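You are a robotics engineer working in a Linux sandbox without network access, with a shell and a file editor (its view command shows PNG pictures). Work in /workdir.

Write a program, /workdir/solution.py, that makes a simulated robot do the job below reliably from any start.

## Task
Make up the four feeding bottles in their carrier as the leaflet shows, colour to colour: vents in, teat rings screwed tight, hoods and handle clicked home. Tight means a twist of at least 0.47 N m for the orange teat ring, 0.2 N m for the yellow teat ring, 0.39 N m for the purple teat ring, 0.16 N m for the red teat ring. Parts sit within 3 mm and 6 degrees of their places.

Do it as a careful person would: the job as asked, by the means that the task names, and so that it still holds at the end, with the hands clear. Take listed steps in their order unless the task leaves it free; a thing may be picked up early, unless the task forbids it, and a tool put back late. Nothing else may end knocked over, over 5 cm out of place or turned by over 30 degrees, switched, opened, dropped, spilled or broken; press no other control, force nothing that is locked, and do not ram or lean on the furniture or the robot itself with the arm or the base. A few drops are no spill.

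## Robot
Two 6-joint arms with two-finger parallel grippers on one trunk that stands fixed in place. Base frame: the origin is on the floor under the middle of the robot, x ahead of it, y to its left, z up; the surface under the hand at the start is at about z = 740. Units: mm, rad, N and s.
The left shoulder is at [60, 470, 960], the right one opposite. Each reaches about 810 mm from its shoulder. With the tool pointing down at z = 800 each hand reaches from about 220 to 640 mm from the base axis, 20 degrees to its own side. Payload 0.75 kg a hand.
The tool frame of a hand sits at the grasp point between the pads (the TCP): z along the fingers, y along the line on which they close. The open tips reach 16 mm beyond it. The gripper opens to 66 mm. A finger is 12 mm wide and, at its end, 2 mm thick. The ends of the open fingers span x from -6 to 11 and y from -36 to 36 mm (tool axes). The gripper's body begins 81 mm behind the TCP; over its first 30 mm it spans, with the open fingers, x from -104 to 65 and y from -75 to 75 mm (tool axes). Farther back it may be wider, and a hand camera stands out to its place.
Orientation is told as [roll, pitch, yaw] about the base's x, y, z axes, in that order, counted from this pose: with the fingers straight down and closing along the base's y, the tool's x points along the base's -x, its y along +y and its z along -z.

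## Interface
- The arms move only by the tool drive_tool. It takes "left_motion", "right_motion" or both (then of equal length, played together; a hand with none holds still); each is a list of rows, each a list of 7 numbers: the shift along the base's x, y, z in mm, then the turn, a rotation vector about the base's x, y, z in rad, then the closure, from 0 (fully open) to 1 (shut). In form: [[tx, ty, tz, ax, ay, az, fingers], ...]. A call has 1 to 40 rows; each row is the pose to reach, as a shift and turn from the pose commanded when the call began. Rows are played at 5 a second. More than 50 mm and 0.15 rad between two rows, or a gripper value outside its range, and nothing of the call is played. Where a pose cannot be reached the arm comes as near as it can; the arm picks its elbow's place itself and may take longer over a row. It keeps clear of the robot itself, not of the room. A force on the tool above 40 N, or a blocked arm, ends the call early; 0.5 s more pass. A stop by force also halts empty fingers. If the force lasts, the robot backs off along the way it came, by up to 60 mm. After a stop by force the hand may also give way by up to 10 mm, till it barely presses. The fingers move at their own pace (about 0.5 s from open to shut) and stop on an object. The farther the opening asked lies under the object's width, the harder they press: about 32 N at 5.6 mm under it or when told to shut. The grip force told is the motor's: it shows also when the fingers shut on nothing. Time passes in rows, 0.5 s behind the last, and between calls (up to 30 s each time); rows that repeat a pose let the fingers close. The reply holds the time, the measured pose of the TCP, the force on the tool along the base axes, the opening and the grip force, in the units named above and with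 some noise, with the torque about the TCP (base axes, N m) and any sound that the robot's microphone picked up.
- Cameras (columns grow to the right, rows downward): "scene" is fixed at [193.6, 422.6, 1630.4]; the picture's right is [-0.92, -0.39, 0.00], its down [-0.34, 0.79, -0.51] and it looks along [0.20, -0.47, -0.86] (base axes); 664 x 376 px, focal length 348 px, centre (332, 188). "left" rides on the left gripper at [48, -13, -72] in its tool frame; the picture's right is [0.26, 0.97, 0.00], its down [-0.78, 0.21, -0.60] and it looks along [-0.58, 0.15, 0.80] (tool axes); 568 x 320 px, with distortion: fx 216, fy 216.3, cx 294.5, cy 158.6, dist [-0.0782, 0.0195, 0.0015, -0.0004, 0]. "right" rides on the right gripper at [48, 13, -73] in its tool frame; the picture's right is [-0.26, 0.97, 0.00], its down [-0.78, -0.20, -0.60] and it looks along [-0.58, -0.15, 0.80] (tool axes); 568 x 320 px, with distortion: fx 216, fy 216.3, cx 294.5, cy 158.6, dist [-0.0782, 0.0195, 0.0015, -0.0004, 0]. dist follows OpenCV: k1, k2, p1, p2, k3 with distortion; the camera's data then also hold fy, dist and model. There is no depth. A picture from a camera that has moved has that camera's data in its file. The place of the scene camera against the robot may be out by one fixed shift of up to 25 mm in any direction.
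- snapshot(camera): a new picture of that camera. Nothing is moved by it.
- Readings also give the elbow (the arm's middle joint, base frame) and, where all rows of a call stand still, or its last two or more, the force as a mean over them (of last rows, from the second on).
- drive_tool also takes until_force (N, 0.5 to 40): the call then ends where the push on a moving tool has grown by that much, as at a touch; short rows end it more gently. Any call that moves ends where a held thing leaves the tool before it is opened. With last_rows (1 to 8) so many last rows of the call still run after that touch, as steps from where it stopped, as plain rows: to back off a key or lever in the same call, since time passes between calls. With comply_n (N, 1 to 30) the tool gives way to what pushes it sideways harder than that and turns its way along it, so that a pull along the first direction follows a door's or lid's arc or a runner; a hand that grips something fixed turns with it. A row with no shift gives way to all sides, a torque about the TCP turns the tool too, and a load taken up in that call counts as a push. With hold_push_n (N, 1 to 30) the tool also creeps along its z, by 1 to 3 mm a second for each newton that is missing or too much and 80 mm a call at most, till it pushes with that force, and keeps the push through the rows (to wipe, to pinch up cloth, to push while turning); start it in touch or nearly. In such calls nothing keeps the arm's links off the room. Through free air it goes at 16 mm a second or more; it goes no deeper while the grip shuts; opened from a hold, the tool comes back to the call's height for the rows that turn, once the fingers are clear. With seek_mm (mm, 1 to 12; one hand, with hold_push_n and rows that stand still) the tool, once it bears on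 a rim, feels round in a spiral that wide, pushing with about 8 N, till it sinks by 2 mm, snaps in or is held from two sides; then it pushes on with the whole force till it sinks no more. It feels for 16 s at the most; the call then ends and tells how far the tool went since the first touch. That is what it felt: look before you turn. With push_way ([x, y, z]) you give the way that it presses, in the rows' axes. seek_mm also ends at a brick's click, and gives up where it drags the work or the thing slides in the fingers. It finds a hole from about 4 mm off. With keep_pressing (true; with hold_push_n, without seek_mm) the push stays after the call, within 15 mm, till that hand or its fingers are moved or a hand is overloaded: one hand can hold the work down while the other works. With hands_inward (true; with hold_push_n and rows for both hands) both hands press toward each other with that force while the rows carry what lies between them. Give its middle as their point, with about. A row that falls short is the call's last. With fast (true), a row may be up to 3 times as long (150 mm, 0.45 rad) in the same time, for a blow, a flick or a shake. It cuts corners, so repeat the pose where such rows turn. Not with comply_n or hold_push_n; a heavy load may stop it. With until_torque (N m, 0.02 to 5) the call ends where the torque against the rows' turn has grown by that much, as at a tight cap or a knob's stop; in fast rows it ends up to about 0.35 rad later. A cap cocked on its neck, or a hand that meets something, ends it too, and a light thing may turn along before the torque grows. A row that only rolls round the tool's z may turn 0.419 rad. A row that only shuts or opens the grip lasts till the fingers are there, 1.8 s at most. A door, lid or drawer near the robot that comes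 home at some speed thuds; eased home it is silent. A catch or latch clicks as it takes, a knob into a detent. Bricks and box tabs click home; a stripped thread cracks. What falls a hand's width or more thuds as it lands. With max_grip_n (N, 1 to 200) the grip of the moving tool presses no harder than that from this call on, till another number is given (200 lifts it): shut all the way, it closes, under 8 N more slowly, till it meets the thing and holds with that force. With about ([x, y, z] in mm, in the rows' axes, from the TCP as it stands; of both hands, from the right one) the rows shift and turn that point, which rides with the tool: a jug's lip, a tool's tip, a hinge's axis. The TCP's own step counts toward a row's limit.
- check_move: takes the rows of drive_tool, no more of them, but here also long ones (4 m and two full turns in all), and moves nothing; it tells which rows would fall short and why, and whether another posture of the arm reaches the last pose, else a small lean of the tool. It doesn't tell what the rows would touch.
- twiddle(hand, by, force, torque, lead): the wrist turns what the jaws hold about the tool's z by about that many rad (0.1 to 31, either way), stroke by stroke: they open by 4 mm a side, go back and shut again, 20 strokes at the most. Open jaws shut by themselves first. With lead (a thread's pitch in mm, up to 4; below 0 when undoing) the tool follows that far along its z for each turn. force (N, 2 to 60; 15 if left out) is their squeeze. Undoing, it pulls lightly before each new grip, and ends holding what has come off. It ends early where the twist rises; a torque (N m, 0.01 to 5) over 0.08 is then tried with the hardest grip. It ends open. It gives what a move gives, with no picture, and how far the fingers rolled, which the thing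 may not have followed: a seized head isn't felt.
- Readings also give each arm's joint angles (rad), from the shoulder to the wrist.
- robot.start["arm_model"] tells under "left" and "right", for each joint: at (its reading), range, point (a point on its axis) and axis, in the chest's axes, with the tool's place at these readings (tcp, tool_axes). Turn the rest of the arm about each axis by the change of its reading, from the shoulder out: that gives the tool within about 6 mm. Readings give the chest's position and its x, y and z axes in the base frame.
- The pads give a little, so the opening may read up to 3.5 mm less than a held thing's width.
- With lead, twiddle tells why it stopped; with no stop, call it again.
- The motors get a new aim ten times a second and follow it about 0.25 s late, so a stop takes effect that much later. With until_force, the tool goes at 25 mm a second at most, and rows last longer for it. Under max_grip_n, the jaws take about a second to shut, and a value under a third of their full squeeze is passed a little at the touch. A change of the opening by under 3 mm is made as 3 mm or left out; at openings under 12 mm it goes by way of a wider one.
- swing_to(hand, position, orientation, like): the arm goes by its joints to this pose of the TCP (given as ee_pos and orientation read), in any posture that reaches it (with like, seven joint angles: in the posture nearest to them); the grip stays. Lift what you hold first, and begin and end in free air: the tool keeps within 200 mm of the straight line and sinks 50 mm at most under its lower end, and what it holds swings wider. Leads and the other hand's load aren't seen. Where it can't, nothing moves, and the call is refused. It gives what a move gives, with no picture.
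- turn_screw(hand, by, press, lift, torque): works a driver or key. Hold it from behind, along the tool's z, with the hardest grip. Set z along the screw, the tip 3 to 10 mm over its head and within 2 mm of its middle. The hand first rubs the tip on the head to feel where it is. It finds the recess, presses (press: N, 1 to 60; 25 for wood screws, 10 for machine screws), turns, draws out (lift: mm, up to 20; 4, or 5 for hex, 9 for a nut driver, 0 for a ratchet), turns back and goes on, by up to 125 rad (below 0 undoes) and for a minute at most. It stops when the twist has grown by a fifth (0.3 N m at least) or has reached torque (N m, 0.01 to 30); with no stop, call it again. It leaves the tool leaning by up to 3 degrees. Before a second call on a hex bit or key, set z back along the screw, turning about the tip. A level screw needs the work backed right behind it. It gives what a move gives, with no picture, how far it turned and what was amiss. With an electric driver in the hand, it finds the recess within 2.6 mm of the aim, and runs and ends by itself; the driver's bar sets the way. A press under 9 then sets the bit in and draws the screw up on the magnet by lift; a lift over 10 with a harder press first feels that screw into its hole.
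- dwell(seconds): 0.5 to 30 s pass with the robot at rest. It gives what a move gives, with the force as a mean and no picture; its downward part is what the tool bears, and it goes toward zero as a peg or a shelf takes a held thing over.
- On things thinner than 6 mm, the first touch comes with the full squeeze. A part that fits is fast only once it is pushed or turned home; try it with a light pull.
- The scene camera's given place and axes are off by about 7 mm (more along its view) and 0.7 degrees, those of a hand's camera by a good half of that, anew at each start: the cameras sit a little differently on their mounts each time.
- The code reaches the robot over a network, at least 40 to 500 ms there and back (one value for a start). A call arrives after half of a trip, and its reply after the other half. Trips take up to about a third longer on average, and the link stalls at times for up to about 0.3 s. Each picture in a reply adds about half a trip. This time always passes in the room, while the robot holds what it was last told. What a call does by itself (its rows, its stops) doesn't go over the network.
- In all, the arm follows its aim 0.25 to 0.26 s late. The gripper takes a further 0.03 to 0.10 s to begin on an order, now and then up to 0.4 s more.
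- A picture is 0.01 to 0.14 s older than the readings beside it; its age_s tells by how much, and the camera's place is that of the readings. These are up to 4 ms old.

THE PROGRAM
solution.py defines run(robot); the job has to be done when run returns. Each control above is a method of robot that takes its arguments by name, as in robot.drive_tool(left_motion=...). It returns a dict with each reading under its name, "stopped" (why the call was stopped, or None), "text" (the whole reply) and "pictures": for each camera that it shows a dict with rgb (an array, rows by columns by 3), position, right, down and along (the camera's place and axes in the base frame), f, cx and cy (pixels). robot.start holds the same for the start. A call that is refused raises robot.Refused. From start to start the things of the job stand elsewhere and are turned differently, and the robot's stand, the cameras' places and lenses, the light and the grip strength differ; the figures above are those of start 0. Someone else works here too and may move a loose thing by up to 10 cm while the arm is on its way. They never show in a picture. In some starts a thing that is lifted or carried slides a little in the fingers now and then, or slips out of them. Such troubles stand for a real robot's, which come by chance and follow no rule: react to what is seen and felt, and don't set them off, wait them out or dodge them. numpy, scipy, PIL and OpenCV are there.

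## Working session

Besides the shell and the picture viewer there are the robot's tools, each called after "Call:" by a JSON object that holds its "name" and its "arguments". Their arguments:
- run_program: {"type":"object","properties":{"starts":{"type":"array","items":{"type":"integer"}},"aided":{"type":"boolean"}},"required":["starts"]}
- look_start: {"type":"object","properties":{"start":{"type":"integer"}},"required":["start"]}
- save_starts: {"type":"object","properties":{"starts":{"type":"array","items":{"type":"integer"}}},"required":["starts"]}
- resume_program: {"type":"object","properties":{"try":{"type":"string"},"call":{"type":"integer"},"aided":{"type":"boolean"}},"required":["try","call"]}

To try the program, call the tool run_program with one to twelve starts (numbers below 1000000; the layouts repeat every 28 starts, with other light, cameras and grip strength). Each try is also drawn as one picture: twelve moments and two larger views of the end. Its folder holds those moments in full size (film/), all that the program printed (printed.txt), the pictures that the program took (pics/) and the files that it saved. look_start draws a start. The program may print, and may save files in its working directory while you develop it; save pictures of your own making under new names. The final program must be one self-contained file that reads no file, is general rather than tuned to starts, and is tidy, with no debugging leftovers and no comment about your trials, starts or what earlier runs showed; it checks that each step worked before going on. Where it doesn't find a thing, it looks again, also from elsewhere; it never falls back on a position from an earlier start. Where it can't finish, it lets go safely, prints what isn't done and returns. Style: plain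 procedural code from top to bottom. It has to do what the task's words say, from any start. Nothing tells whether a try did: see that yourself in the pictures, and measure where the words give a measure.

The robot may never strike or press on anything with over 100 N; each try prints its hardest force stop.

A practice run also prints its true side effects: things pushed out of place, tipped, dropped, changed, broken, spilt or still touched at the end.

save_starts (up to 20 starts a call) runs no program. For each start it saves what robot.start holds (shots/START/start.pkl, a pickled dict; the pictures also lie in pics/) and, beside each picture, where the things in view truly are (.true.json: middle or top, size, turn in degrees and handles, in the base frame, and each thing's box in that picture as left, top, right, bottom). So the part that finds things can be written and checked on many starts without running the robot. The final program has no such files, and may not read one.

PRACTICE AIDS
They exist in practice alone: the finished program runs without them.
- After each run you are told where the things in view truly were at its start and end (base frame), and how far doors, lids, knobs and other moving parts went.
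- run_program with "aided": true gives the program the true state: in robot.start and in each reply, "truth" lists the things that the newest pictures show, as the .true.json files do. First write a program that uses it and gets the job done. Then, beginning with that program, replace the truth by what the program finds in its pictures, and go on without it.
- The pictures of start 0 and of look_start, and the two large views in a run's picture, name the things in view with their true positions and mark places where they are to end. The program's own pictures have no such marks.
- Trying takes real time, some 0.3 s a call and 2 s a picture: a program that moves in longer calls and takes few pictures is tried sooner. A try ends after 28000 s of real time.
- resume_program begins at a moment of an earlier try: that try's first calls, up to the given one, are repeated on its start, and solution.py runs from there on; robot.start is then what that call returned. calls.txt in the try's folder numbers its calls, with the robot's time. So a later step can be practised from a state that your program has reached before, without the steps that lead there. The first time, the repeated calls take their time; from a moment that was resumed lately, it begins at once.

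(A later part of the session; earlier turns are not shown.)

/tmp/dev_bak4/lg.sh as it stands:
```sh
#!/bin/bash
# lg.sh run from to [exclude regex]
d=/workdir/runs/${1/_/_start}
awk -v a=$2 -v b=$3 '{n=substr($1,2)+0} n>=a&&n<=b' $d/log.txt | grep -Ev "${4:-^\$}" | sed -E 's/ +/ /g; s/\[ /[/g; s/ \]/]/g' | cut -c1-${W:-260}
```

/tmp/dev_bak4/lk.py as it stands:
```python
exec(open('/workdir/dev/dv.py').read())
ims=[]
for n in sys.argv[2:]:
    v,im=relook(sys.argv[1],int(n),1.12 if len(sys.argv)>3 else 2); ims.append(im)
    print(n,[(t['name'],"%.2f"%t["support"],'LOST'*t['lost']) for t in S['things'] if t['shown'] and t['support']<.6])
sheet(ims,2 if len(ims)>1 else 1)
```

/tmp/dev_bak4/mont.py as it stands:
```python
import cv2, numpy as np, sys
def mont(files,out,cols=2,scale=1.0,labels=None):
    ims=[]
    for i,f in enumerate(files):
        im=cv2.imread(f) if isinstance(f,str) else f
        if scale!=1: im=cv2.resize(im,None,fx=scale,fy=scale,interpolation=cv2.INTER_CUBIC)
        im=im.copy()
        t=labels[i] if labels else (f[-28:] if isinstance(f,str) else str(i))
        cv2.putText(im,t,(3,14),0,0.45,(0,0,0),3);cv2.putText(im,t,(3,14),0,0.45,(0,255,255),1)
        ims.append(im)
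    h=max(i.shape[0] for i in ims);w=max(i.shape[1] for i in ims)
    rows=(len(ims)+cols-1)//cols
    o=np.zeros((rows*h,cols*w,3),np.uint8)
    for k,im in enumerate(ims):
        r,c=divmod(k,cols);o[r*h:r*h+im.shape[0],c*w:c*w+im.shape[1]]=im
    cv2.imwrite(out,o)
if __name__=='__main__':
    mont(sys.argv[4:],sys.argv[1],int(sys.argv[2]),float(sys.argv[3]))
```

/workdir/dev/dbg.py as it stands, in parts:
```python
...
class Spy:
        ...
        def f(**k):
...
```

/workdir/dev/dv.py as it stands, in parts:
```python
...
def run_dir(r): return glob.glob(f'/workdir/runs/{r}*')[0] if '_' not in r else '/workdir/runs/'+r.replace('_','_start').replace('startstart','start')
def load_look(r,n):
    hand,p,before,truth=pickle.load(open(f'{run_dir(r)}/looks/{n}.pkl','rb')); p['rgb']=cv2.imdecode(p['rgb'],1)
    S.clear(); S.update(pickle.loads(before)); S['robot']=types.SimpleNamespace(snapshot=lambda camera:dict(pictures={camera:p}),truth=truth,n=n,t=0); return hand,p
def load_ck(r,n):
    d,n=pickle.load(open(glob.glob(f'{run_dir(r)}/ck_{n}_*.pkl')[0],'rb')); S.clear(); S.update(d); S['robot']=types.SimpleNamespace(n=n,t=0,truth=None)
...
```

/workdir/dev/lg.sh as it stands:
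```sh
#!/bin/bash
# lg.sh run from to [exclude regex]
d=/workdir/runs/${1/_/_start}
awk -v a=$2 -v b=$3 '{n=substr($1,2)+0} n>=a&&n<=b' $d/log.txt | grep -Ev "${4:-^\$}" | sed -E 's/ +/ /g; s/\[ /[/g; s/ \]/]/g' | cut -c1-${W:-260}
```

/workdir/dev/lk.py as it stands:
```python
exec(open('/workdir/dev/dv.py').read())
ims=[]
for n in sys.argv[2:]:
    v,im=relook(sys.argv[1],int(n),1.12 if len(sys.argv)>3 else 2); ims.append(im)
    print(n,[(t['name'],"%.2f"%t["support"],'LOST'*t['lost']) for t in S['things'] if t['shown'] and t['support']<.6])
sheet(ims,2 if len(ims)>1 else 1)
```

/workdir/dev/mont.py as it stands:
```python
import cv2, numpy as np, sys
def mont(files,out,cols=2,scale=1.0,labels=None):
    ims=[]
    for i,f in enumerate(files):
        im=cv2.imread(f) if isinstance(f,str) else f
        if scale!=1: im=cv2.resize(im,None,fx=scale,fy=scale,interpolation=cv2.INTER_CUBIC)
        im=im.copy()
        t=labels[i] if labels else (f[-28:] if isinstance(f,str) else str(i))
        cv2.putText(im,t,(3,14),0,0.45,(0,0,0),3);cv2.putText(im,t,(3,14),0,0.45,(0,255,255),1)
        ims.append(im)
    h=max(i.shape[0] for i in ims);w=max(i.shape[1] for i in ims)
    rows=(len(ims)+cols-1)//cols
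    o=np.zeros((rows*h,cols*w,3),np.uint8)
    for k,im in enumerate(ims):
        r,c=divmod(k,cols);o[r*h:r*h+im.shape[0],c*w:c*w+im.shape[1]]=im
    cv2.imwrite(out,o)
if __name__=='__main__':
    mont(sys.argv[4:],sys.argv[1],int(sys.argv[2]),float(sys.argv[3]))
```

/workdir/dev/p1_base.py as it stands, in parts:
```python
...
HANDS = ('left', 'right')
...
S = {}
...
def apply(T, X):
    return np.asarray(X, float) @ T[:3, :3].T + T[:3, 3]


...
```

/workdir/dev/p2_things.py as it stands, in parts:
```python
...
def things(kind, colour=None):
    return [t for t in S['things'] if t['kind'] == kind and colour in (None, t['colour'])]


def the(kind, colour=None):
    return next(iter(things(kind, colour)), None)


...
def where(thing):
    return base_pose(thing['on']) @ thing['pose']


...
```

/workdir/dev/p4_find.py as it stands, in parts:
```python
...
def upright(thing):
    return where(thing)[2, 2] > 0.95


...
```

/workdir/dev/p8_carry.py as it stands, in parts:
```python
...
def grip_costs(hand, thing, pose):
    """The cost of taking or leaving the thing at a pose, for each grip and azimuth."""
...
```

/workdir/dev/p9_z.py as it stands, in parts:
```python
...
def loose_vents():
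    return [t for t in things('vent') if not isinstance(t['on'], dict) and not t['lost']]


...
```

```bash
cd /workdir/dev; python3 lk.py 026_3 221 224; cat > t37.py <<'E'
exec(open('/workdir/dev/dv.py').read())
for r,n in (('026_3',224),('026_16',285)):
    load_ck(r,n)
    for t in things('vent'):
        T=where(t); print(r,t['on']['name'] if isinstance(t['on'],dict) else t['on'],T[:3,3],T[:3,2],t['lost'],t['support'])
    v=loose_vents()[0]
    for h in HANDS:
        c=grip_costs(h,v,where(v)); print(h,c.min(1).round(1))
    print(where(the('tray','left')))
E
python3 t37.py
```

```text
221 [('vent', '0.00', 'LOST')]
224 []
026_3 orange bottle [448.79 -41.28 786.75] [-0.   -0.01  1.  ] False 0.0
026_3 purple bottle [462.23  48.88 786.76] [ 0. -0.  1.] False 0.0
026_3 yellow bottle [361.19 -30.79 786.6 ] [-0.   -0.01  1.  ] False 0.0
026_3 None [398.84 380.24 739.67] [-0.15  0.99 -0.05] False 0.7916666666666666
left [inf inf inf inf inf inf inf inf inf inf inf inf inf inf inf inf inf inf inf inf inf inf inf inf inf inf inf inf inf inf inf]
right [inf inf inf inf inf inf inf inf inf inf inf inf inf inf inf inf inf inf inf inf inf inf inf inf inf inf inf inf inf inf inf]
[[  1.     0.03   0.   431.99]
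 [ -0.03   1.     0.   286.23]
 [  0.     0.     1.   744.  ]
 [  0.     0.     0.     1.  ]]
026_16 purple bottle [504.04 -74.81 788.04] [-0. -0.  1.] False 0.8695652173913043
026_16 orange bottle [416.49 -99.07 788.06] [ 0. -0.  1.] False 0.8636363636363636
026_16 red bottle [477.55  11.54 788.29] [ 0. -0.  1.] False 0.8636363636363636
026_16 None [378.34 527.86 732.88] [-0.19 -0.98  0.11] False 0.65
left [inf inf inf inf inf inf inf inf inf inf inf inf inf inf inf inf inf inf inf inf inf inf inf inf inf inf inf inf inf inf inf]
right [inf inf inf inf inf inf inf inf inf inf inf inf inf inf inf inf inf inf inf inf inf inf inf inf inf inf inf inf inf inf inf]
[[  0.99   0.1    0.   397.57]
 [ -0.1    0.99   0.   242.17]
 [  0.     0.     1.   744.  ]
 [  0.     0.     0.     1.  ]]
```

View /workdir/v/a.png

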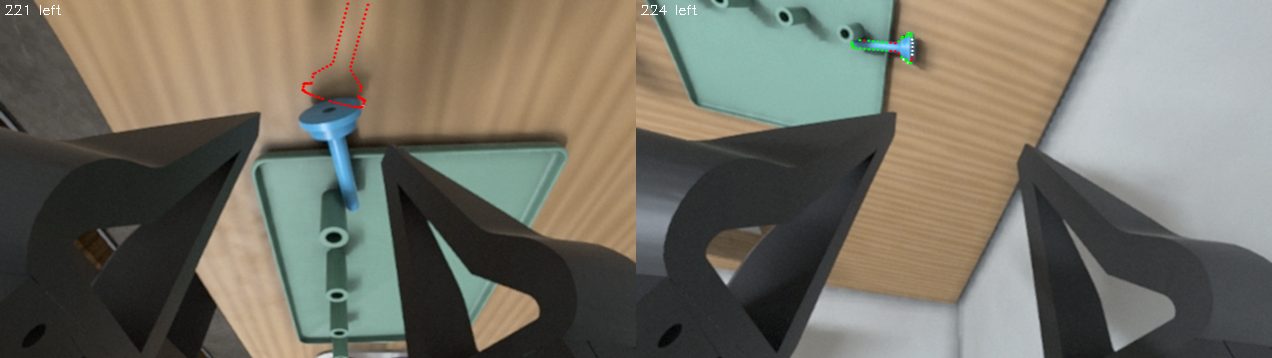

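```bash
cd /workdir/dev; cat > t38.py <<'E'
exec(open('/workdir/dev/dv.py').read())
r=sys.argv[1]
ns=sorted(int(f.split('/')[-1][:-4]) for f in glob.glob(run_dir(r)+'/looks/*.pkl'))
last=None
for a,n in zip([0]+ns,ns):
    if n>int(sys.argv[2]): break
    load_look(r,n)
    v=[t for t in things('vent') if t['on'] is None and not upright(t)]
    s=str([(apply(where(t),(0,0,73)).round(0).tolist(),where(t)[:3,2].round(1).tolist(),t['lost']) for t in v])
    if s!=last: print(a,s,[round(t['support'],1) for t in v])
    last=s
print([ (u['centre'],u['tilt']) for u in S['robot'].truth if 'vent' in u['name']])
E
python3 t38.py 026_16 285 | head -50;  python3 t38.py 026_3 224 | head -40
```

```text
0 [] []
6 [([324.0, 254.0, 764.0], [0.1, -1.0, 0.2], False), ([378.0, 377.0, 755.0], [-0.1, 1.0, 0.1], False)] [np.float64(0.6), np.float64(0.8)]
8 [([324.0, 256.0, 764.0], [0.1, -1.0, 0.2], False), ([378.0, 374.0, 757.0], [-0.1, 1.0, 0.1], False)] [0.0, np.float64(0.8)]
10 [([378.0, 372.0, 759.0], [-0.1, 1.0, 0.1], False)] [np.float64(0.8)]
14 [([383.0, 367.0, 761.0], [-0.1, 1.0, 0.1], False), ([317.0, 284.0, 767.0], [-0.5, 0.8, 0.2], False)] [np.float64(0.9), np.float64(0.9)]
16 [([386.0, 364.0, 761.0], [-0.1, 1.0, 0.1], False), ([322.0, 281.0, 761.0], [-0.5, 0.8, 0.2], False)] [np.float64(0.8), np.float64(0.8)]
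18 [([384.0, 363.0, 761.0], [-0.1, 1.0, 0.1], False), ([320.0, 279.0, 762.0], [-0.5, 0.8, 0.2], False)] [np.float64(0.9), np.float64(0.9)]
20 [([385.0, 364.0, 761.0], [-0.1, 1.0, 0.1], False), ([320.0, 280.0, 762.0], [-0.5, 0.8, 0.2], False)] [0.0, 0.0]
26 [([385.0, 362.0, 761.0], [-0.1, 1.0, 0.1], False), ([320.0, 279.0, 762.0], [-0.5, 0.8, 0.2], False), ([350.0, 432.0, 751.0], [-0.1, -1.0, 0.2], False)] [np.float64(0.8), np.float64(0.8), np.float64(0.6)]
30 [([385.0, 362.0, 761.0], [-0.1, 1.0, 0.1], False), ([320.0, 279.0, 762.0], [-0.5, 0.8, 0.2], False), ([350.0, 435.0, 750.0], [-0.1, -1.0, 0.2], False)] [np.float64(0.7), np.float64(0.7), np.float64(0.5)]
36 [([385.0, 362.0, 761.0], [-0.1, 1.0, 0.1], False), ([320.0, 279.0, 762.0], [-0.5, 0.8, 0.2], False), ([350.0, 436.0, 750.0], [-0.1, -1.0, 0.2], False)] [np.float64(0.8), np.float64(0.7), np.float64(0.4)]
39 [([385.0, 362.0, 760.0], [-0.1, 1.0, 0.1], False), ([320.0, 279.0, 762.0], [-0.5, 0.8, 0.2], False), ([350.0, 436.0, 750.0], [-0.1, -1.0, 0.2], False)] [np.float64(0.6), np.float64(0.7), np.float64(0.4)]
40 [([385.0, 362.0, 760.0], [-0.1, 1.0, 0.1], False), ([320.0, 279.0, 762.0], [-0.5, 0.8, 0.2], False), ([350.0, 435.0, 750.0], [-0.1, -1.0, 0.2], False)] [0.0, 0.0, 0.0]
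44 [([385.0, 362.0, 760.0], [-0.1, 1.0, 0.1], False), ([320.0, 280.0, 762.0], [-0.5, 0.8, 0.2], False), ([350.0, 435.0, 750.0], [-0.1, -1.0, 0.2], False)] [np.float64(0.7), np.float64(0.8), np.float64(0.5)]
54 [([385.0, 362.0, 760.0], [-0.1, 1.0, 0.1], False), ([320.0, 279.0, 762.0], [-0.5, 0.8, 0.2], False), ([350.0, 435.0, 750.0], [-0.1, -1.0, 0.2], False)] [0.0, 0.0, 0.0]
55 [([385.0, 362.0, 760.0], [-0.1, 1.0, 0.1], False), ([320.0, 280.0, 762.0], [-0.5, 0.8, 0.2], False), ([351.0, 435.0, 750.0], [-0.1, -1.0, 0.2], False)] [np.float64(0.8), np.float64(0.8), np.float64(0.5)]
57 [([385.0, 362.0, 760.0], [-0.1, 1.0, 0.1], False), ([320.0, 280.0, 761.0], [-0.5, 0.8, 0.2], False), ([351.0, 434.0, 750.0], [-0.1, -1.0, 0.2], False)] [np.float64(0.7), 0.0, 0.0]
66 [([385.0, 362.0, 760.0], [-0.1, 1.0, 0.1], False), ([320.0, 279.0, 761.0], [-0.5, 0.8, 0.2], False), ([351.0, 434.0, 750.0], [-0.1, -1.0, 0.2], False)] [np.float64(0.6), 0.0, 0.0]
68 [([385.0, 362.0, 760.0], [-0.1, 1.0, 0.1], False), ([321.0, 280.0, 761.0], [-0.5, 0.8, 0.2], False), ([352.0, 434.0, 750.0], [-0.0, -1.0, 0.2], False)] [np.float64(0.6), np.float64(0.8), np.float64(0.4)]
84 [([385.0, 362.0, 759.0], [-0.1, 1.0, 0.1], False), ([321.0, 280.0, 761.0], [-0.5, 0.8, 0.2], False), ([352.0, 435.0, 750.0], [-0.0, -1.0, 0.2], False)] [np.float64(0.7), np.float64(0.8), np.float64(0.5)]
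86 [([385.0, 362.0, 760.0], [-0.1, 1.0, 0.1], False), ([321.0, 280.0, 761.0], [-0.5, 0.8, 0.2], False), ([352.0, 435.0, 750.0], [-0.0, -1.0, 0.2], False)] [0.0, 0.0, 0.0]
98 [([385.0, 362.0, 760.0], [-0.1, 1.0, 0.1], False), ([321.0, 280.0, 761.0], [-0.5, 0.9, 0.2], False), ([353.0, 435.0, 750.0], [-0.0, -1.0, 0.2], False)] [np.float64(0.8), np.float64(0.8), np.float64(0.6)]
110 [([385.0, 363.0, 759.0], [-0.1, 1.0, 0.1], False), ([321.0, 280.0, 761.0], [-0.5, 0.9, 0.2], False), ([354.0, 436.0, 749.0], [-0.0, -1.0, 0.2], False)] [np.float64(0.8), np.float64(0.8), np.float64(0.7)]
120 [([384.0, 363.0, 759.0], [-0.1, 1.0, 0.1], False), ([321.0, 280.0, 761.0], [-0.5, 0.9, 0.2], False), ([354.0, 436.0, 749.0], [-0.0, -1.0, 0.2], False)] [np.float64(0.8), np.float64(0.8), np.float64(0.6)]
126 [([385.0, 363.0, 759.0], [-0.1, 1.0, 0.1], False), ([321.0, 280.0, 761.0], [-0.5, 0.9, 0.2], False), ([354.0, 436.0, 749.0], [-0.0, -1.0, 0.2], False)] [0.0, 0.0, 0.0]
132 [([384.0, 363.0, 759.0], [-0.1, 1.0, 0.1], False), ([321.0, 280.0, 761.0], [-0.5, 0.9, 0.2], False), ([354.0, 436.0, 749.0], [-0.0, -1.0, 0.2], False)] [0.0, 0.0, 0.0]
134 [([384.0, 363.0, 759.0], [-0.1, 1.0, 0.1], False), ([321.0, 280.0, 760.0], [-0.5, 0.9, 0.2], False), ([354.0, 436.0, 749.0], [-0.0, -1.0, 0.2], False)] [np.float64(0.8), np.float64(0.8), np.float64(0.5)]
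139 [([384.0, 363.0, 759.0], [-0.1, 1.0, 0.1], False), ([321.0, 280.0, 760.0], [-0.5, 0.9, 0.2], False), ([355.0, 437.0, 749.0], [-0.0, -1.0, 0.2], False)] [np.float64(0.8), np.float64(0.8), np.float64(0.6)]
153 [([384.0, 363.0, 759.0], [-0.1, 1.0, 0.1], False), ([321.0, 281.0, 760.0], [-0.5, 0.9, 0.2], False), ([363.0, 451.0, 740.0], [-0.2, -1.0, 0.1], False)] [np.float64(0.7), np.float64(0.8), np.float64(0.6)]
157 [([384.0, 363.0, 759.0], [-0.1, 1.0, 0.1], False), ([321.0, 281.0, 761.0], [-0.5, 0.9, 0.2], False), ([362.0, 452.0, 741.0], [-0.2, -1.0, 0.1], False)] [np.float64(0.7), np.float64(0.9), np.float64(0.4)]
163 [([385.0, 363.0, 759.0], [-0.1, 1.0, 0.1], False), ([321.0, 281.0, 760.0], [-0.5, 0.9, 0.2], False), ([362.0, 452.0, 741.0], [-0.2, -1.0, 0.1], False)] [np.float64(0.9), np.float64(0.8), np.float64(0.5)]
180 [([384.0, 363.0, 759.0], [-0.1, 1.0, 0.1], False), ([321.0, 281.0, 760.0], [-0.5, 0.9, 0.2], False), ([361.0, 452.0, 741.0], [-0.2, -1.0, 0.1], False)] [0.0, 0.0, 0.0]
183 [([383.0, 360.0, 763.0], [-0.1, 1.0, 0.2], False), ([320.0, 280.0, 761.0], [-0.5, 0.9, 0.2], False), ([361.0, 452.0, 741.0], [-0.2, -1.0, 0.1], False)] [np.float64(0.9), np.float64(0.6), 0.0]
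187 [([319.0, 280.0, 761.0], [-0.5, 0.9, 0.2], False), ([361.0, 452.0, 741.0], [-0.2, -1.0, 0.1], False)] [np.float64(0.8), 0.0]
193 [([319.0, 280.0, 762.0], [-0.5, 0.8, 0.2], False), ([361.0, 452.0, 741.0], [-0.2, -1.0, 0.1], False)] [np.float64(0.7), 0.0]
195 [([453.0, 271.0, 762.0], [-0.0, -1.0, 0.2], False), ([319.0, 280.0, 762.0], [-0.5, 0.8, 0.2], False), ([361.0, 452.0, 741.0], [-0.2, -1.0, 0.1], False)] [np.float64(0.9), np.float64(0.8), 0.0]
201 [([448.0, 271.0, 763.0], [-0.1, -1.0, 0.2], False), ([320.0, 279.0, 762.0], [-0.5, 0.8, 0.2], False), ([362.0, 452.0, 741.0], [-0.2, -1.0, 0.1], False)] [np.float64(0.9), np.float64(0.8), 0.0]
203 [([446.0, 272.0, 764.0], [-0.1, -1.0, 0.2], False), ([319.0, 279.0, 762.0], [-0.5, 0.8, 0.2], False), ([362.0, 452.0, 741.0], [-0.2, -1.0, 0.1], False)] [np.float64(1.0), np.float64(0.8), 0.0]
207 [([319.0, 279.0, 762.0], [-0.5, 0.8, 0.2], False), ([362.0, 452.0, 741.0], [-0.2, -1.0, 0.1], False)] [np.float64(0.6), 0.0]
213 [([319.0, 279.0, 761.0], [-0.5, 0.8, 0.2], False), ([362.0, 452.0, 741.0], [-0.2, -1.0, 0.1], False)] [np.float64(0.7), 0.0]
217 [([319.0, 279.0, 762.0], [-0.5, 0.8, 0.2], False), ([362.0, 452.0, 741.0], [-0.2, -1.0, 0.1], False)] [np.float64(0.7), np.float64(0.7)]
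222 [([319.0, 279.0, 762.0], [-0.5, 0.8, 0.2], False), ([362.0, 453.0, 742.0], [-0.2, -1.0, 0.1], False)] [np.float64(0.7), np.float64(0.7)]
233 [([320.0, 279.0, 762.0], [-0.5, 0.8, 0.2], False), ([362.0, 454.0, 741.0], [-0.2, -1.0, 0.1], False)] [np.float64(0.8), np.float64(0.6)]
235 [([320.0, 279.0, 759.0], [-0.5, 0.9, 0.1], False), ([362.0, 454.0, 741.0], [-0.2, -1.0, 0.1], False)] [np.float64(0.9), 0.0]
239 [([362.0, 454.0, 741.0], [-0.2, -1.0, 0.1], False)] [0.0]
247 [([454.0, 271.0, 762.0], [-0.0, -1.0, 0.2], False), ([362.0, 454.0, 741.0], [-0.2, -1.0, 0.1], False)] [np.float64(0.5), 0.0]
254 [([443.0, 272.0, 760.0], [-0.1, -1.0, 0.2], False), ([363.0, 453.0, 741.0], [-0.2, -1.0, 0.1], False)] [np.float64(0.8), 0.0]
256 [([442.0, 272.0, 761.0], [-0.1, -1.0, 0.1], False), ([363.0, 453.0, 741.0], [-0.2, -1.0, 0.1], False)] [np.float64(1.0), 0.0]
260 [([363.0, 453.0, 741.0], [-0.2, -1.0, 0.1], False)] [0.0]
269 [([363.0, 454.0, 741.0], [-0.2, -1.0, 0.1], False)] [np.float64(0.7)]
0 [] []
10 [([410.0, 236.0, 764.0], [-0.8, -0.6, 0.2], False), ([353.0, 288.0, 761.0], [-0.9, 0.3, 0.2], False)] [np.float64(0.7), np.float64(0.8)]
12 [([409.0, 237.0, 764.0], [-0.8, -0.6, 0.2], False), ([352.0, 289.0, 761.0], [-0.9, 0.3, 0.2], False)] [0.0, 0.0]
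14 [([350.0, 293.0, 762.0], [-0.9, 0.3, 0.2], False)] [np.float64(0.9)]
16 [([348.0, 293.0, 762.0], [-0.9, 0.3, 0.2], False)] [np.float64(0.9)]
18 [([345.0, 293.0, 762.0], [-0.9, 0.3, 0.2], False)] [np.float64(0.9)]
20 [([346.0, 293.0, 762.0], [-0.9, 0.3, 0.2], False)] [0.0]
22 [([346.0, 294.0, 762.0], [-0.9, 0.3, 0.2], False)] [np.float64(0.6)]
24 [([346.0, 294.0, 763.0], [-0.9, 0.3, 0.2], False)] [np.float64(0.9)]
26 [([345.0, 294.0, 763.0], [-0.9, 0.3, 0.2], False)] [0.0]
38 [([345.0, 293.0, 763.0], [-0.9, 0.3, 0.2], False)] [np.float64(0.8)]
39 [([345.0, 294.0, 763.0], [-0.9, 0.3, 0.2], False)] [0.0]
60 [([346.0, 294.0, 763.0], [-0.9, 0.3, 0.2], False)] [0.0]
89 [([345.0, 294.0, 763.0], [-0.9, 0.3, 0.2], False)] [0.0]
101 [([346.0, 294.0, 763.0], [-0.9, 0.3, 0.2], False)] [np.float64(0.8)]
122 [([346.0, 293.0, 762.0], [-0.9, 0.3, 0.2], False)] [np.float64(0.9)]
123 [([346.0, 294.0, 762.0], [-0.9, 0.3, 0.2], False)] [0.0]
143 [([345.0, 293.0, 763.0], [-0.9, 0.3, 0.2], False), ([381.0, 467.0, 754.0], [-0.4, -0.9, 0.2], False)] [np.float64(0.9), np.float64(0.6)]
149 [([345.0, 294.0, 762.0], [-0.9, 0.3, 0.2], False), ([381.0, 467.0, 754.0], [-0.4, -0.9, 0.2], False)] [np.float64(0.9), np.float64(0.2)]
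152 [([345.0, 293.0, 763.0], [-0.9, 0.3, 0.2], False), ([381.0, 467.0, 754.0], [-0.4, -0.9, 0.2], False)] [0.0, 0.0]
161 [([344.0, 293.0, 763.0], [-0.9, 0.3, 0.2], False), ([381.0, 468.0, 754.0], [-0.4, -0.9, 0.1], False)] [np.float64(0.8), np.float64(0.4)]
163 [([345.0, 295.0, 763.0], [-0.9, 0.3, 0.2], False), ([383.0, 464.0, 752.0], [-0.4, -0.9, 0.1], False)] [np.float64(0.8), np.float64(0.7)]
165 [([345.0, 295.0, 763.0], [-0.9, 0.3, 0.2], False), ([383.0, 464.0, 753.0], [-0.4, -0.9, 0.1], False)] [np.float64(0.8), np.float64(0.7)]
169 [([346.0, 293.0, 763.0], [-0.9, 0.3, 0.2], False), ([386.0, 467.0, 748.0], [-0.3, -0.9, 0.1], False)] [0.0, np.float64(0.3)]
177 [([346.0, 293.0, 763.0], [-0.9, 0.3, 0.2], False), ([386.0, 467.0, 749.0], [-0.3, -0.9, 0.1], False)] [0.0, 0.0]
185 [([346.0, 293.0, 763.0], [-0.9, 0.3, 0.2], False), ([386.0, 467.0, 748.0], [-0.3, -0.9, 0.1], False)] [0.0, 0.0]
186 [([346.0, 293.0, 763.0], [-0.9, 0.3, 0.2], False), ([386.0, 467.0, 749.0], [-0.3, -0.9, 0.1], False)] [np.float64(0.7), 0.0]
190 [([346.0, 294.0, 763.0], [-0.9, 0.3, 0.2], False), ([386.0, 467.0, 749.0], [-0.3, -0.9, 0.1], False)] [np.float64(1.0), np.float64(0.0)]
193 [([386.0, 467.0, 749.0], [-0.3, -0.9, 0.1], False)] [np.float64(0.0)]
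221 [([386.0, 467.0, 749.0], [-0.3, -0.9, 0.1], True)] [0.0]
[([389.0, 426.0, 757.0], 88), ([364.0, -29.0, 825.0], 0), ([464.0, 51.0, 825.0], 0), ([451.0, -39.0, 825.0], 0)]Exception ignored on flushing sys.stdout:
BrokenPipeError: [Errno 32] Broken pipe
```

```bash
cd /workdir; W=200 dev/lg.sh 026_25 735 1075 'put_down|settle|swing|look . [0-9.]+s ok[0-9]+ *$' | grep -v "look" | head -190
```

```text
[736 1011] place right purple bottle [0. 0. 41.5]
[746 1027] lower 61 [0.7 -0.5 -0.4] [0.9 0.2 1.5] True
[747 1029] lower 9 [1. 2. 3.4] [-1.6 -4. 3.2] True
[750 1033] confirm vent [0. 0. 41.5] right
[752 1033] seen at [-0.1 0.3 -0.1] [0.8 0.3]
[752 1033] screw_ring yellow ring
[752 1033] hold_out yellow bottle yellow ring
[752 1033] grip h106 tilt 20 flip 0
[752 1033] pick right yellow bottle 5 3
[764 1055] shut r 35.3 33.5
[766 1057] place right None [343.4 75.8 740.]
[771 1067] lower 4 [-0.4 -0.1 0.2] [-0.9 -1.4 1.6] True
[772 1068] lower -0 [-0.1 0.3 0.4] [0. 1.4 4.] True
[775 1071] grip h74 tilt 88 flip 0
[775 1071] pick left yellow bottle 0 49
[785 1087] shut l 49.4 33.5
[787 1088] grip h7 tilt 0 flip 0
[787 1088] pick right yellow ring 0 10
[795 1102] shut r 47.5 33.0
[798 1109] start_thread yellow bottle yellow ring
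[798 1109] land_ring yellow bottle yellow ring
[806 1122] start_thread FAILED
[806 1122] hold_out yellow bottle yellow ring
[807 1124] start_thread yellow bottle yellow ring
[807 1124] land_ring yellow bottle yellow ring
[815 1133] start_thread FAILED
[815 1133] hold_out yellow bottle yellow ring
[816 1135] start_thread yellow bottle yellow ring
[816 1135] land_ring yellow bottle yellow ring
[826 1149] turn [0.4 -1. 105.5] -> [-0. 1.5 104.6] q5 -0.93 True
[826 1149] twist 0.08 q5 -0.93 left -0.04 [-1. 1.1 123.5] 47.5
[827 1153] turn [-0. 1.5 104.6] -> [2. 1. 103.2] q5 0.93 True
[827 1153] twist 0.08 q5 0.93 left -0.01 [1.5 2.4 122.1] 47.5
[828 1157] turn [2. 1. 103.2] -> [1.3 -0.8 101.7] q5 2.81 True
[828 1157] twist 0.12 q5 2.81 left -0.12 [2.6 -0.4 120.7] 47.5
[828 1157] release_ring yellow bottle yellow ring [364.1 -148.7 799.1] [0.2 0.5 19.]
[832 1159] run_down yellow bottle yellow ring
[837 1170] shut r 47.0 8.9
[838 1180] !! drive stopped in row 27 (right hand): the torque grew by the amount asked; the commanded pose is now the measured one
[838 1180] turn [0.5 -0.7 99.4] -> [0.2 2.2 96.9] q5 0.71 False
[838 1180] tighten 0.20
[840 1183] twist 0.31 q5 0.83 left -0.22 [0.2 2.3 112.8] 46.6
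[841 1184] twist 0.37 q5 0.91 left -0.31 [0.3 2.3 112.7] 46.6
[842 1186] twist 0.38 q5 0.93 left -0.35 [0.4 2.3 112.7] 46.6
[843 1187] twist 0.07 q5 0.97 left -0.03 [0.7 2.8 112.7] 46.6
[844 1188] twist 0.47 q5 1.11 left -0.38 [1.6 4.8 112.8] 46.6
[845 1190] twist 0.38 q5 1.13 left -0.35 [1.6 4.8 112.7] 46.6
[846 1191] twist 0.43 q5 1.16 left -0.35 [1.4 4.7 112.9] 46.6
[847 1192] twist 0.40 q5 1.18 left -0.33 [1.5 4.7 112.9] 46.6
[847 1192] release_ring yellow bottle yellow ring [363.6 -148.2 800.8] [0. 0. 16.]
[852 1198] rest right
[853 1200] seat_bottle yellow bottle
[853 1200] place left None [343.4 75.8 740.]
[858 1215] lower 4 [0.9 0.5 -1.1] [-4.3 1.8 2.9] True
[859 1217] lower -0 [1.1 -0.1 1.4] [-3.8 2.5 4.5] True
[863 1221] grip h106 tilt 20 flip 0
[863 1221] pick right yellow bottle 5 12
[873 1237] shut r 47.7 33.1
[875 1238] place right carrier [45. 45. 6.]
[882 1248] lower 21 [-2.1 -0.7 -1.] [-0.6 0.2 1.9] True
[883 1250] lower -0 [-1.8 -0.2 1.8] [0.7 0.5 3.9] True
[886 1254] confirm yellow bottle [45. 45. 6.] right
[888 1254] seen at [-0.2 0.4 1.3] [-0.3 0.5]
[888 1254] screw_ring red ring
[888 1254] hold_out red bottle red ring
[888 1254] grip h106 tilt 30 flip 0
[888 1254] pick left red bottle 7 64
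[888 1254] rest right
[901 1280] shut l 35.1 33.2
[903 1282] place left None [497.9 309.3 744.]
[907 1290] lower 4 [0.9 -0.1 0.8] [1.6 -0.9 1.8] True
[908 1291] lower -0 [1. 0.2 2.3] [0.2 -1.5 5.7] True
[912 1295] grip h74 tilt 88 flip 0
[912 1295] pick left red bottle 0 70
[924 1316] shut l 49.1 33.3
[926 1317] grip h7 tilt 0 flip 0
[926 1317] pick right red ring 0 7
[936 1330] shut r 46.4 32.6
[939 1339] start_thread red bottle red ring
[939 1339] land_ring red bottle red ring
[947 1354] start_thread FAILED
[947 1354] hold_out red bottle red ring
[947 1354] rest right
[949 1361] start_thread red bottle red ring
[949 1361] land_ring red bottle red ring
[957 1377] turn [-6.2 1.1 110.4] -> [-6.3 1.1 107.3] q5 -0.94 True
[957 1377] twist 0.06 q5 -0.94 left -0.01 [-3.4 -0.8 127.] 46.2
[958 1381] turn [-6.3 1.1 107.3] -> [-6.1 2.2 107.3] q5 0.93 True
[958 1381] twist 0.08 q5 0.93 left -0.07 [-8.4 -0.8 126.9] 46.2
[959 1385] turn [-6.1 2.2 107.3] -> [-4.8 3.2 107.] q5 2.80 True
[959 1385] twist 0.12 q5 2.80 left -0.08 [-6.8 6. 126.7] 46.2
[959 1385] release_ring red bottle red ring [400.3 -155.5 809.2] [-2.7 0.4 19.8]
[963 1387] run_down red bottle red ring
[968 1397] shut r 48.1 8.8
[969 1398] !! drive stopped in row 2 (right hand): the torque grew by the amount asked; the commanded pose is now the measured one
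[969 1398] turn [-0.1 -0.2 105.3] -> [0. -0.3 105.2] q5 -2.78 False
[969 1398] tighten 0.16
[971 1401] twist 0.12 q5 -2.65 left -0.02 [0.2 -0.6 121.1] 47.5
[972 1402] twist 0.10 q5 -2.50 left 0.00 [0.3 -0.6 121.] 47.5
[973 1404] twist 0.10 q5 -2.36 left -0.07 [0.4 -0.5 121.] 47.5
[974 1405] twist 0.15 q5 -2.21 left 0.04 [0.6 -0.7 120.7] 47.5
[975 1406] twist 0.13 q5 -2.05 left -0.01 [0.7 -0.7 120.6] 47.2
[976 1408] twist 0.11 q5 -1.90 left -0.03 [0.6 -0.8 120.4] 47.2
[977 1409] twist 0.13 q5 -1.75 left -0.08 [0.8 -0.9 120.4] 47.2
[978 1410] twist 0.12 q5 -1.61 left -0.09 [0.5 -1.1 120.1] 47.2
[979 1412] twist 0.11 q5 -1.46 left -0.05 [0.5 -1.4 120.4] 47.2
[980 1413] twist 0.15 q5 -1.31 left -0.11 [0.6 -1.5 120.4] 47.2
[981 1415] twist 0.09 q5 -1.15 left -0.03 [0.9 -1.9 120.4] 47.2
[982 1416] twist 0.16 q5 -1.01 left -0.09 [1. -2. 120.2] 47.2
[983 1417] twist 0.13 q5 -0.86 left -0.05 [1.2 -2.1 120.2] 47.2
[984 1419] twist 0.11 q5 -0.71 left -0.03 [1.3 -2. 119.7] 47.2
[985 1420] twist 0.13 q5 -0.55 left -0.04 [1.4 -2. 119.6] 47.2
[986 1421] twist 0.10 q5 -0.40 left 0.01 [1.5 -2. 119.6] 47.2
[987 1423] twist 0.13 q5 -0.25 left 0.00 [1.6 -2.1 119.5] 47.2
[988 1424] twist 0.12 q5 -0.11 left 0.00 [1.7 -2.2 119.4] 47.2
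[989 1426] twist 0.09 q5 0.05 left -0.05 [1.6 -2.2 119.4] 47.2
[990 1427] twist 0.14 q5 0.20 left 0.01 [1.6 -2.1 119.3] 47.2
[991 1428] twist 0.03 q5 0.35 left 0.01 [1.6 -1.9 119.4] 47.2
[992 1430] twist 0.12 q5 0.51 left -0.03 [1.6 -2. 119.6] 47.2
[993 1431] twist 0.11 q5 0.65 left 0.01 [1.7 -1.9 119.5] 47.2
[994 1432] twist 0.10 q5 0.80 left -0.04 [1.8 -2. 119.4] 47.2
[995 1434] twist 0.09 q5 0.95 left -0.05 [2. -1.9 118.8] 47.2
[996 1435] twist 0.12 q5 1.10 left 0.02 [2.1 -1.8 118.6] 47.2
[997 1436] twist 0.10 q5 1.26 left 0.02 [2.4 -1.7 118.6] 47.2
[998 1438] twist 0.17 q5 1.40 left -0.02 [2.8 -1.7 118.7] 47.2
[999 1439] twist 0.16 q5 1.55 left -0.03 [2.9 -1.6 118.8] 47.2
[1000 1440] twist 0.14 q5 1.70 left -0.05 [2.8 -1.8 118.4] 47.5
[1001 1442] twist 0.15 q5 1.86 left -0.02 [2.3 -2. 117.8] 47.5
[1002 1443] twist 0.13 q5 2.01 left -0.01 [2.2 -2.3 117.8] 47.5
[1003 1444] twist 0.10 q5 2.16 left -0.08 [1.4 -2.2 117.5] 47.5
[1004 1446] twist 0.11 q5 2.31 left -0.04 [0.8 -2. 117.5] 47.5
[1005 1447] twist 0.13 q5 2.45 left -0.09 [0.3 -1.9 117.4] 47.2
[1006 1449] twist 0.09 q5 2.61 left -0.13 [0.1 -1.7 117.3] 47.2
[1007 1450] twist 0.09 q5 2.76 left -0.06 [-0.1 -1.6 117.2] 47.2
[1008 1451] twist 0.10 q5 2.90 left -0.08 [-0. -1.7 117.1] 47.2
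[1009 1453] twist 0.17 q5 3.04 left 0.03 [-0.2 -1.7 117.2] 47.2
[1009 1453] tighten FAILED
[1009 1453] release_ring red bottle red ring [402.9 -161. 810.1] [0. 0. 16.]
[1013 1455] run_down red bottle red ring
[1019 1467] shut r 47.5 7.0
[1020 1468] !! drive stopped in row 2 (right hand): the torque grew by the amount asked; the commanded pose is now the measured one
[1020 1468] turn [0.1 0.2 103.6] -> [0.3 0.1 103.7] q5 -2.78 False
[1020 1468] tighten 0.16
[1022 1471] twist 0.45 q5 -2.66 left -0.42 [0.7 -0.4 119.5] 46.8
[1023 1472] twist 0.33 q5 -2.63 left -0.31 [0.8 -0.5 119.2] 46.8
[1024 1473] twist 0.12 q5 -2.59 left -0.11 [0.8 -0.5 118.9] 46.8
[1025 1475] twist 0.11 q5 -2.45 left 0.00 [1. -0.5 118.8] 46.6
[1026 1476] twist 0.14 q5 -2.30 left -0.01 [0.9 -0.4 119.1] 46.6
[1027 1477] twist 0.13 q5 -2.15 left -0.02 [1. -0.5 118.9] 46.6
[1027 1477] release_ring red bottle red ring [400.9 -162.6 812.5] [0. 0. 16.]
[1032 1484] rest right
[1033 1489] seat_bottle red bottle
[1033 1489] place left None [497.9 309.3 744.]
[1038 1503] lower 4 [-1.1 0.2 -1.] [-2.1 -0.8 3.8] True
[1039 1504] lower -0 [0.2 -0.2 2.] [-3.4 0.6 4.7] True
[1043 1508] grip h106 tilt 30 flip 0
[1043 1508] pick left red bottle 7 62
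[1053 1525] shut l 47.2 33.1
[1055 1527] place left carrier [45. -45. 6.]
[1068 1545] lower 21 [0.3 -0.7 0.8] [1.7 -1.1 1.1] True
[1069 1547] lower -0 [0.8 -0.3 2.2] [0.2 -1.2 3.4] True
[1072 1551] confirm red bottle [45. -45. 6.] left
[1074 1551] seen at [0.3 0.2 1.2] [0.6 0.5]
[1074 1551] screw_ring orange ring
[1074 1551] hold_out orange bottle orange ring
[1074 1551] grip h74 tilt 88 flip 0
[1074 1551] pick left orange bottle 0 62
```

```bash
cd /workdir; W=200 dev/lg.sh 026_25 783 833 'put_down|swing'; echo; W=200 dev/lg.sh 026_25 922 968 'put_down|swing';  W=200 dev/lg.sh 026_25 1009 1033 'put_down|swing|twist'
```

```text
[783 1083] look l 0.2s ok4 V0
[785 1087] shut l 49.4 33.5
[787 1088] look l 0.3s ok3 yB*6(0,0,0|1) V0 V4
[787 1088] grip h7 tilt 0 flip 0
[787 1088] pick right yellow ring 0 10
[789 1094] look r 0.2s ok7 yB*0(0,-2,1|1)
[792 1097] look r 0.2s ok6 yB*0(0,-2,1|1)
[795 1102] shut r 47.5 33.0
[797 1104] look r 0.2s ok4 yR*7(1,1,0|1) yB*0(1,-1,1|1)
[798 1109] start_thread yellow bottle yellow ring
[798 1109] land_ring yellow bottle yellow ring
[800 1114] look r 0.2s ok7 yR*8(0,0,1|-2) yB*0(-2,-1,-2|-1) V7(0,1,-2|-1)
[801 1114] look l 0.3s ok6 yR*8(0,-1,0|-1) yB*7(-1,-1,-2|-2) V0(1,1,-2|-2)
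[803 1117] look l 0.3s ok5 yR*4(0,-1,-1|-1) yB*7(-1,0,-1|-1) V0(2,0,-2|-1)
[804 1117] look r 0.3s ok14 yR*9(0,-1,1|0) yB*6(0,-1,0|-1)
[806 1122] start_thread FAILED
[806 1122] hold_out yellow bottle yellow ring
[807 1124] start_thread yellow bottle yellow ring
[807 1124] land_ring yellow bottle yellow ring
[809 1125] look r 0.3s ok7 yR*8(-1,-1,0|-1) yB*0(-2,-1,-2|0) V9(0,0,-2|0)
[810 1125] look l 0.2s ok6 yR*7(0,-2,0|-1) yB*6(-2,-1,-1|-1) V0
[812 1128] look l 0.2s ok5 yR*4(-1,-2,-1|-3) yB*6(-1,-1,-1|0) V0
[813 1128] look r 0.4s ok14 yR*9(0,-1,1|-3) yB*7(-1,-1,0|-1)
[815 1133] start_thread FAILED
[815 1133] hold_out yellow bottle yellow ring
[816 1135] start_thread yellow bottle yellow ring
[816 1135] land_ring yellow bottle yellow ring
[818 1136] look r 0.2s ok7 yR*8(1,-1,0|-1) yB*0(-3,-1,-2|-2) V9(-1,0,-2|-2)
[819 1136] look l 0.2s ok6 yR*7(0,-1,0|0) yB*5(-2,-1,-2|-3) V0(0,0,-3|-2)
[821 1139] look l 0.2s ok6 yR*5(0,-1,-1|-1) yB*7(-2,-1,-2|-3) V0(0,-1,-2|-3)
[822 1139] look r 0.3s ok14 yR*9(0,-1,1|0) yB*6(-1,-1,-1|-2)
[826 1149] turn [0.4 -1. 105.5] -> [-0. 1.5 104.6] q5 -0.93 True
[826 1149] twist 0.08 q5 -0.93 left -0.04 [-1. 1.1 123.5] 47.5
[827 1153] turn [-0. 1.5 104.6] -> [2. 1. 103.2] q5 0.93 True
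[827 1153] twist 0.08 q5 0.93 left -0.01 [1.5 2.4 122.1] 47.5
[828 1157] turn [2. 1. 103.2] -> [1.3 -0.8 101.7] q5 2.81 True
[828 1157] twist 0.12 q5 2.81 left -0.12 [2.6 -0.4 120.7] 47.5
[828 1157] release_ring yellow bottle yellow ring [364.1 -148.7 799.1] [0.2 0.5 19.]
[831 1159] look r 0.2s ok5 yB*8(0,-2,1|0)
[832 1159] look l 0.2s ok5 yR4 yB*6(0,-2,1|0)
[832 1159] run_down yellow bottle yellow ring

[924 1316] shut l 49.1 33.3
[926 1317] look l 0.1s ok1 V0 rB*9(1,0,-1|1)
[926 1317] grip h7 tilt 0 flip 0
[926 1317] pick right red ring 0 7
[928 1320] look r 0.2s ok5 rB*0(0,0,1|1)
[932 1324] look r 0.2s ok4 rB*0(0,0,0|1)
[935 1329] settle [3.2 -1.3 -0.7] -> [2.2 0.8 0.6 0.1 -0.4 0.4] 2
[936 1330] shut r 46.4 32.6
[938 1332] look r 0.2s ok3 rR*7(2,0,-1|1) rB*0(1,1,1|1)
[939 1339] start_thread red bottle red ring
[939 1339] land_ring red bottle red ring
[941 1346] look r 0.2s ok9 pH4 rR*7(0,0,1|-1) rB*0(0,0,-1|0)
[942 1346] look l 0.2s ok2 rR*5(0,-1,1|-1) V0 rB*5(0,0,-1|-1)
[944 1349] look l 0.2s ok1 rR*4(1,-2,1|0) V0(0,-2,0|-1) rB*5(1,0,0|-1)
[945 1349] look r 0.4s ok9 rR*8(1,-1,1|0) rB*0(1,0,0|-1)
[947 1354] start_thread FAILED
[947 1354] hold_out red bottle red ring
[947 1354] rest right
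[949 1361] start_thread red bottle red ring
[949 1361] land_ring red bottle red ring
[951 1366] look r 0.2s ok10 rR*7(3,0,2|-2) rB*0(0,0,-1|-1)
[952 1366] look l 0.2s ok3 rR*6(2,-1,1|-2) V0 rB*5(0,-1,-1|-1)
[954 1369] look l 0.2s ok3 rR*5(2,-2,0|-1) V0 rB*5(0,0,-1|-2)
[955 1369] look r 0.3s ok9 rR*8(2,-1,0|-1) rB*3(0,-1,-1|-2)
[957 1377] turn [-6.2 1.1 110.4] -> [-6.3 1.1 107.3] q5 -0.94 True
[957 1377] twist 0.06 q5 -0.94 left -0.01 [-3.4 -0.8 127.] 46.2
[958 1381] turn [-6.3 1.1 107.3] -> [-6.1 2.2 107.3] q5 0.93 True
[958 1381] twist 0.08 q5 0.93 left -0.07 [-8.4 -0.8 126.9] 46.2
[959 1385] turn [-6.1 2.2 107.3] -> [-4.8 3.2 107.] q5 2.80 True
[959 1385] twist 0.12 q5 2.80 left -0.08 [-6.8 6. 126.7] 46.2
[959 1385] release_ring red bottle red ring [400.3 -155.5 809.2] [-2.7 0.4 19.8]
[962 1387] look r 0.1s ok2 rR8(2,-2,1|-6) rB*0(-1,5,-1|-6)
[963 1387] look l 0.2s ok1 rR4(2,-3,0|-6) rB*0(-1,5,-1|-6)
[963 1387] run_down red bottle red ring
[965 1392] look r 0.2s ok9 rR8(1,-2,0|-2) rB*4(1,0,1|-1)
[968 1397] shut r 48.1 8.8
[1009 1453] tighten FAILED
[1009 1453] release_ring red bottle red ring [402.9 -161. 810.1] [0. 0. 16.]
[1012 1455] look r 0.3s ok3 rB*6(0,-1,1|0)
[1013 1455] look l 0.2s ok1 rR1(2,-1,-1|0) rB*5(1,-1,1|0)
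[1013 1455] run_down red bottle red ring
[1015 1460] look r 0.2s ok8 rB*5(0,-2,1|0)
[1019 1467] shut r 47.5 7.0
[1020 1468] !! drive stopped in row 2 (right hand): the torque grew by the amount asked; the commanded pose is now the measured one
[1020 1468] turn [0.1 0.2 103.6] -> [0.3 0.1 103.7] q5 -2.78 False
[1020 1468] tighten 0.16
[1027 1477] release_ring red bottle red ring [400.9 -162.6 812.5] [0. 0. 16.]
[1030 1481] look r 0.4s ok10 pH3 rB*7(0,-1,3|1)
[1031 1481] look l 0.2s ok1 rR1 rB*5(1,-1,1|1)
[1032 1484] rest right
[1033 1489] seat_bottle red bottle
[1033 1489] place left None [497.9 309.3 744.]
```

```bash
cd /workdir; ls runs/026_start25 | grep -v ck_; cat runs/026_start25/printed.txt | head -30; grep -n "heard" runs/026_start25/log.txt; sed -n 1018,1030p runs/026_start25/calls.txt | cut -c1-300
```

```text
calls.txt
film
film.png
log.txt
looks
pics
printed.txt
solution.py
ABORT
501:[719 988]      !! drive heard: thud, thud stopped in row 5 (left hand): the held thing left the tool; the commanded pose is now the measured one
948:[1262 1877]   !! drive heard: snap
1018 1464.3 s drive_tool
1019 1466.7 s drive_tool
1020 1467.9 s drive_tool
1021 1469.2 s drive_tool
1022 1470.6 s drive_tool
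1023 1472.0 s drive_tool
1024 1473.3 s drive_tool
1025 1474.7 s drive_tool
1026 1476.1 s drive_tool
1027 1477.4 s drive_tool
1028 1479.7 s drive_tool
1029 1480.8 s drive_tool
1030 1481.1 s snapshot
```

```bash
cd /workdir/dev; python3 lk.py 026_25 954 955 962 963 965 1013 1015 1031
```

```text
954 [('red ring', '0.57', ''), ('vent', '0.00', ''), ('red bottle', '0.59', '')]
955 [('red hood', '0.56', ''), ('purple hood', '0.55', '')]
962 [('red hood', '0.54', '')]
963 [('red ring', '0.46', ''), ('red bottle', '0.00', '')]
965 [('red hood', '0.56', ''), ('purple hood', '0.54', '')]
1013 [('red ring', '0.19', ''), ('red bottle', '0.57', '')]
1015 [('red hood', '0.55', ''), ('purple hood', '0.55', '')]
1031 [('red ring', '0.15', ''), ('red bottle', '0.59', '')]
```

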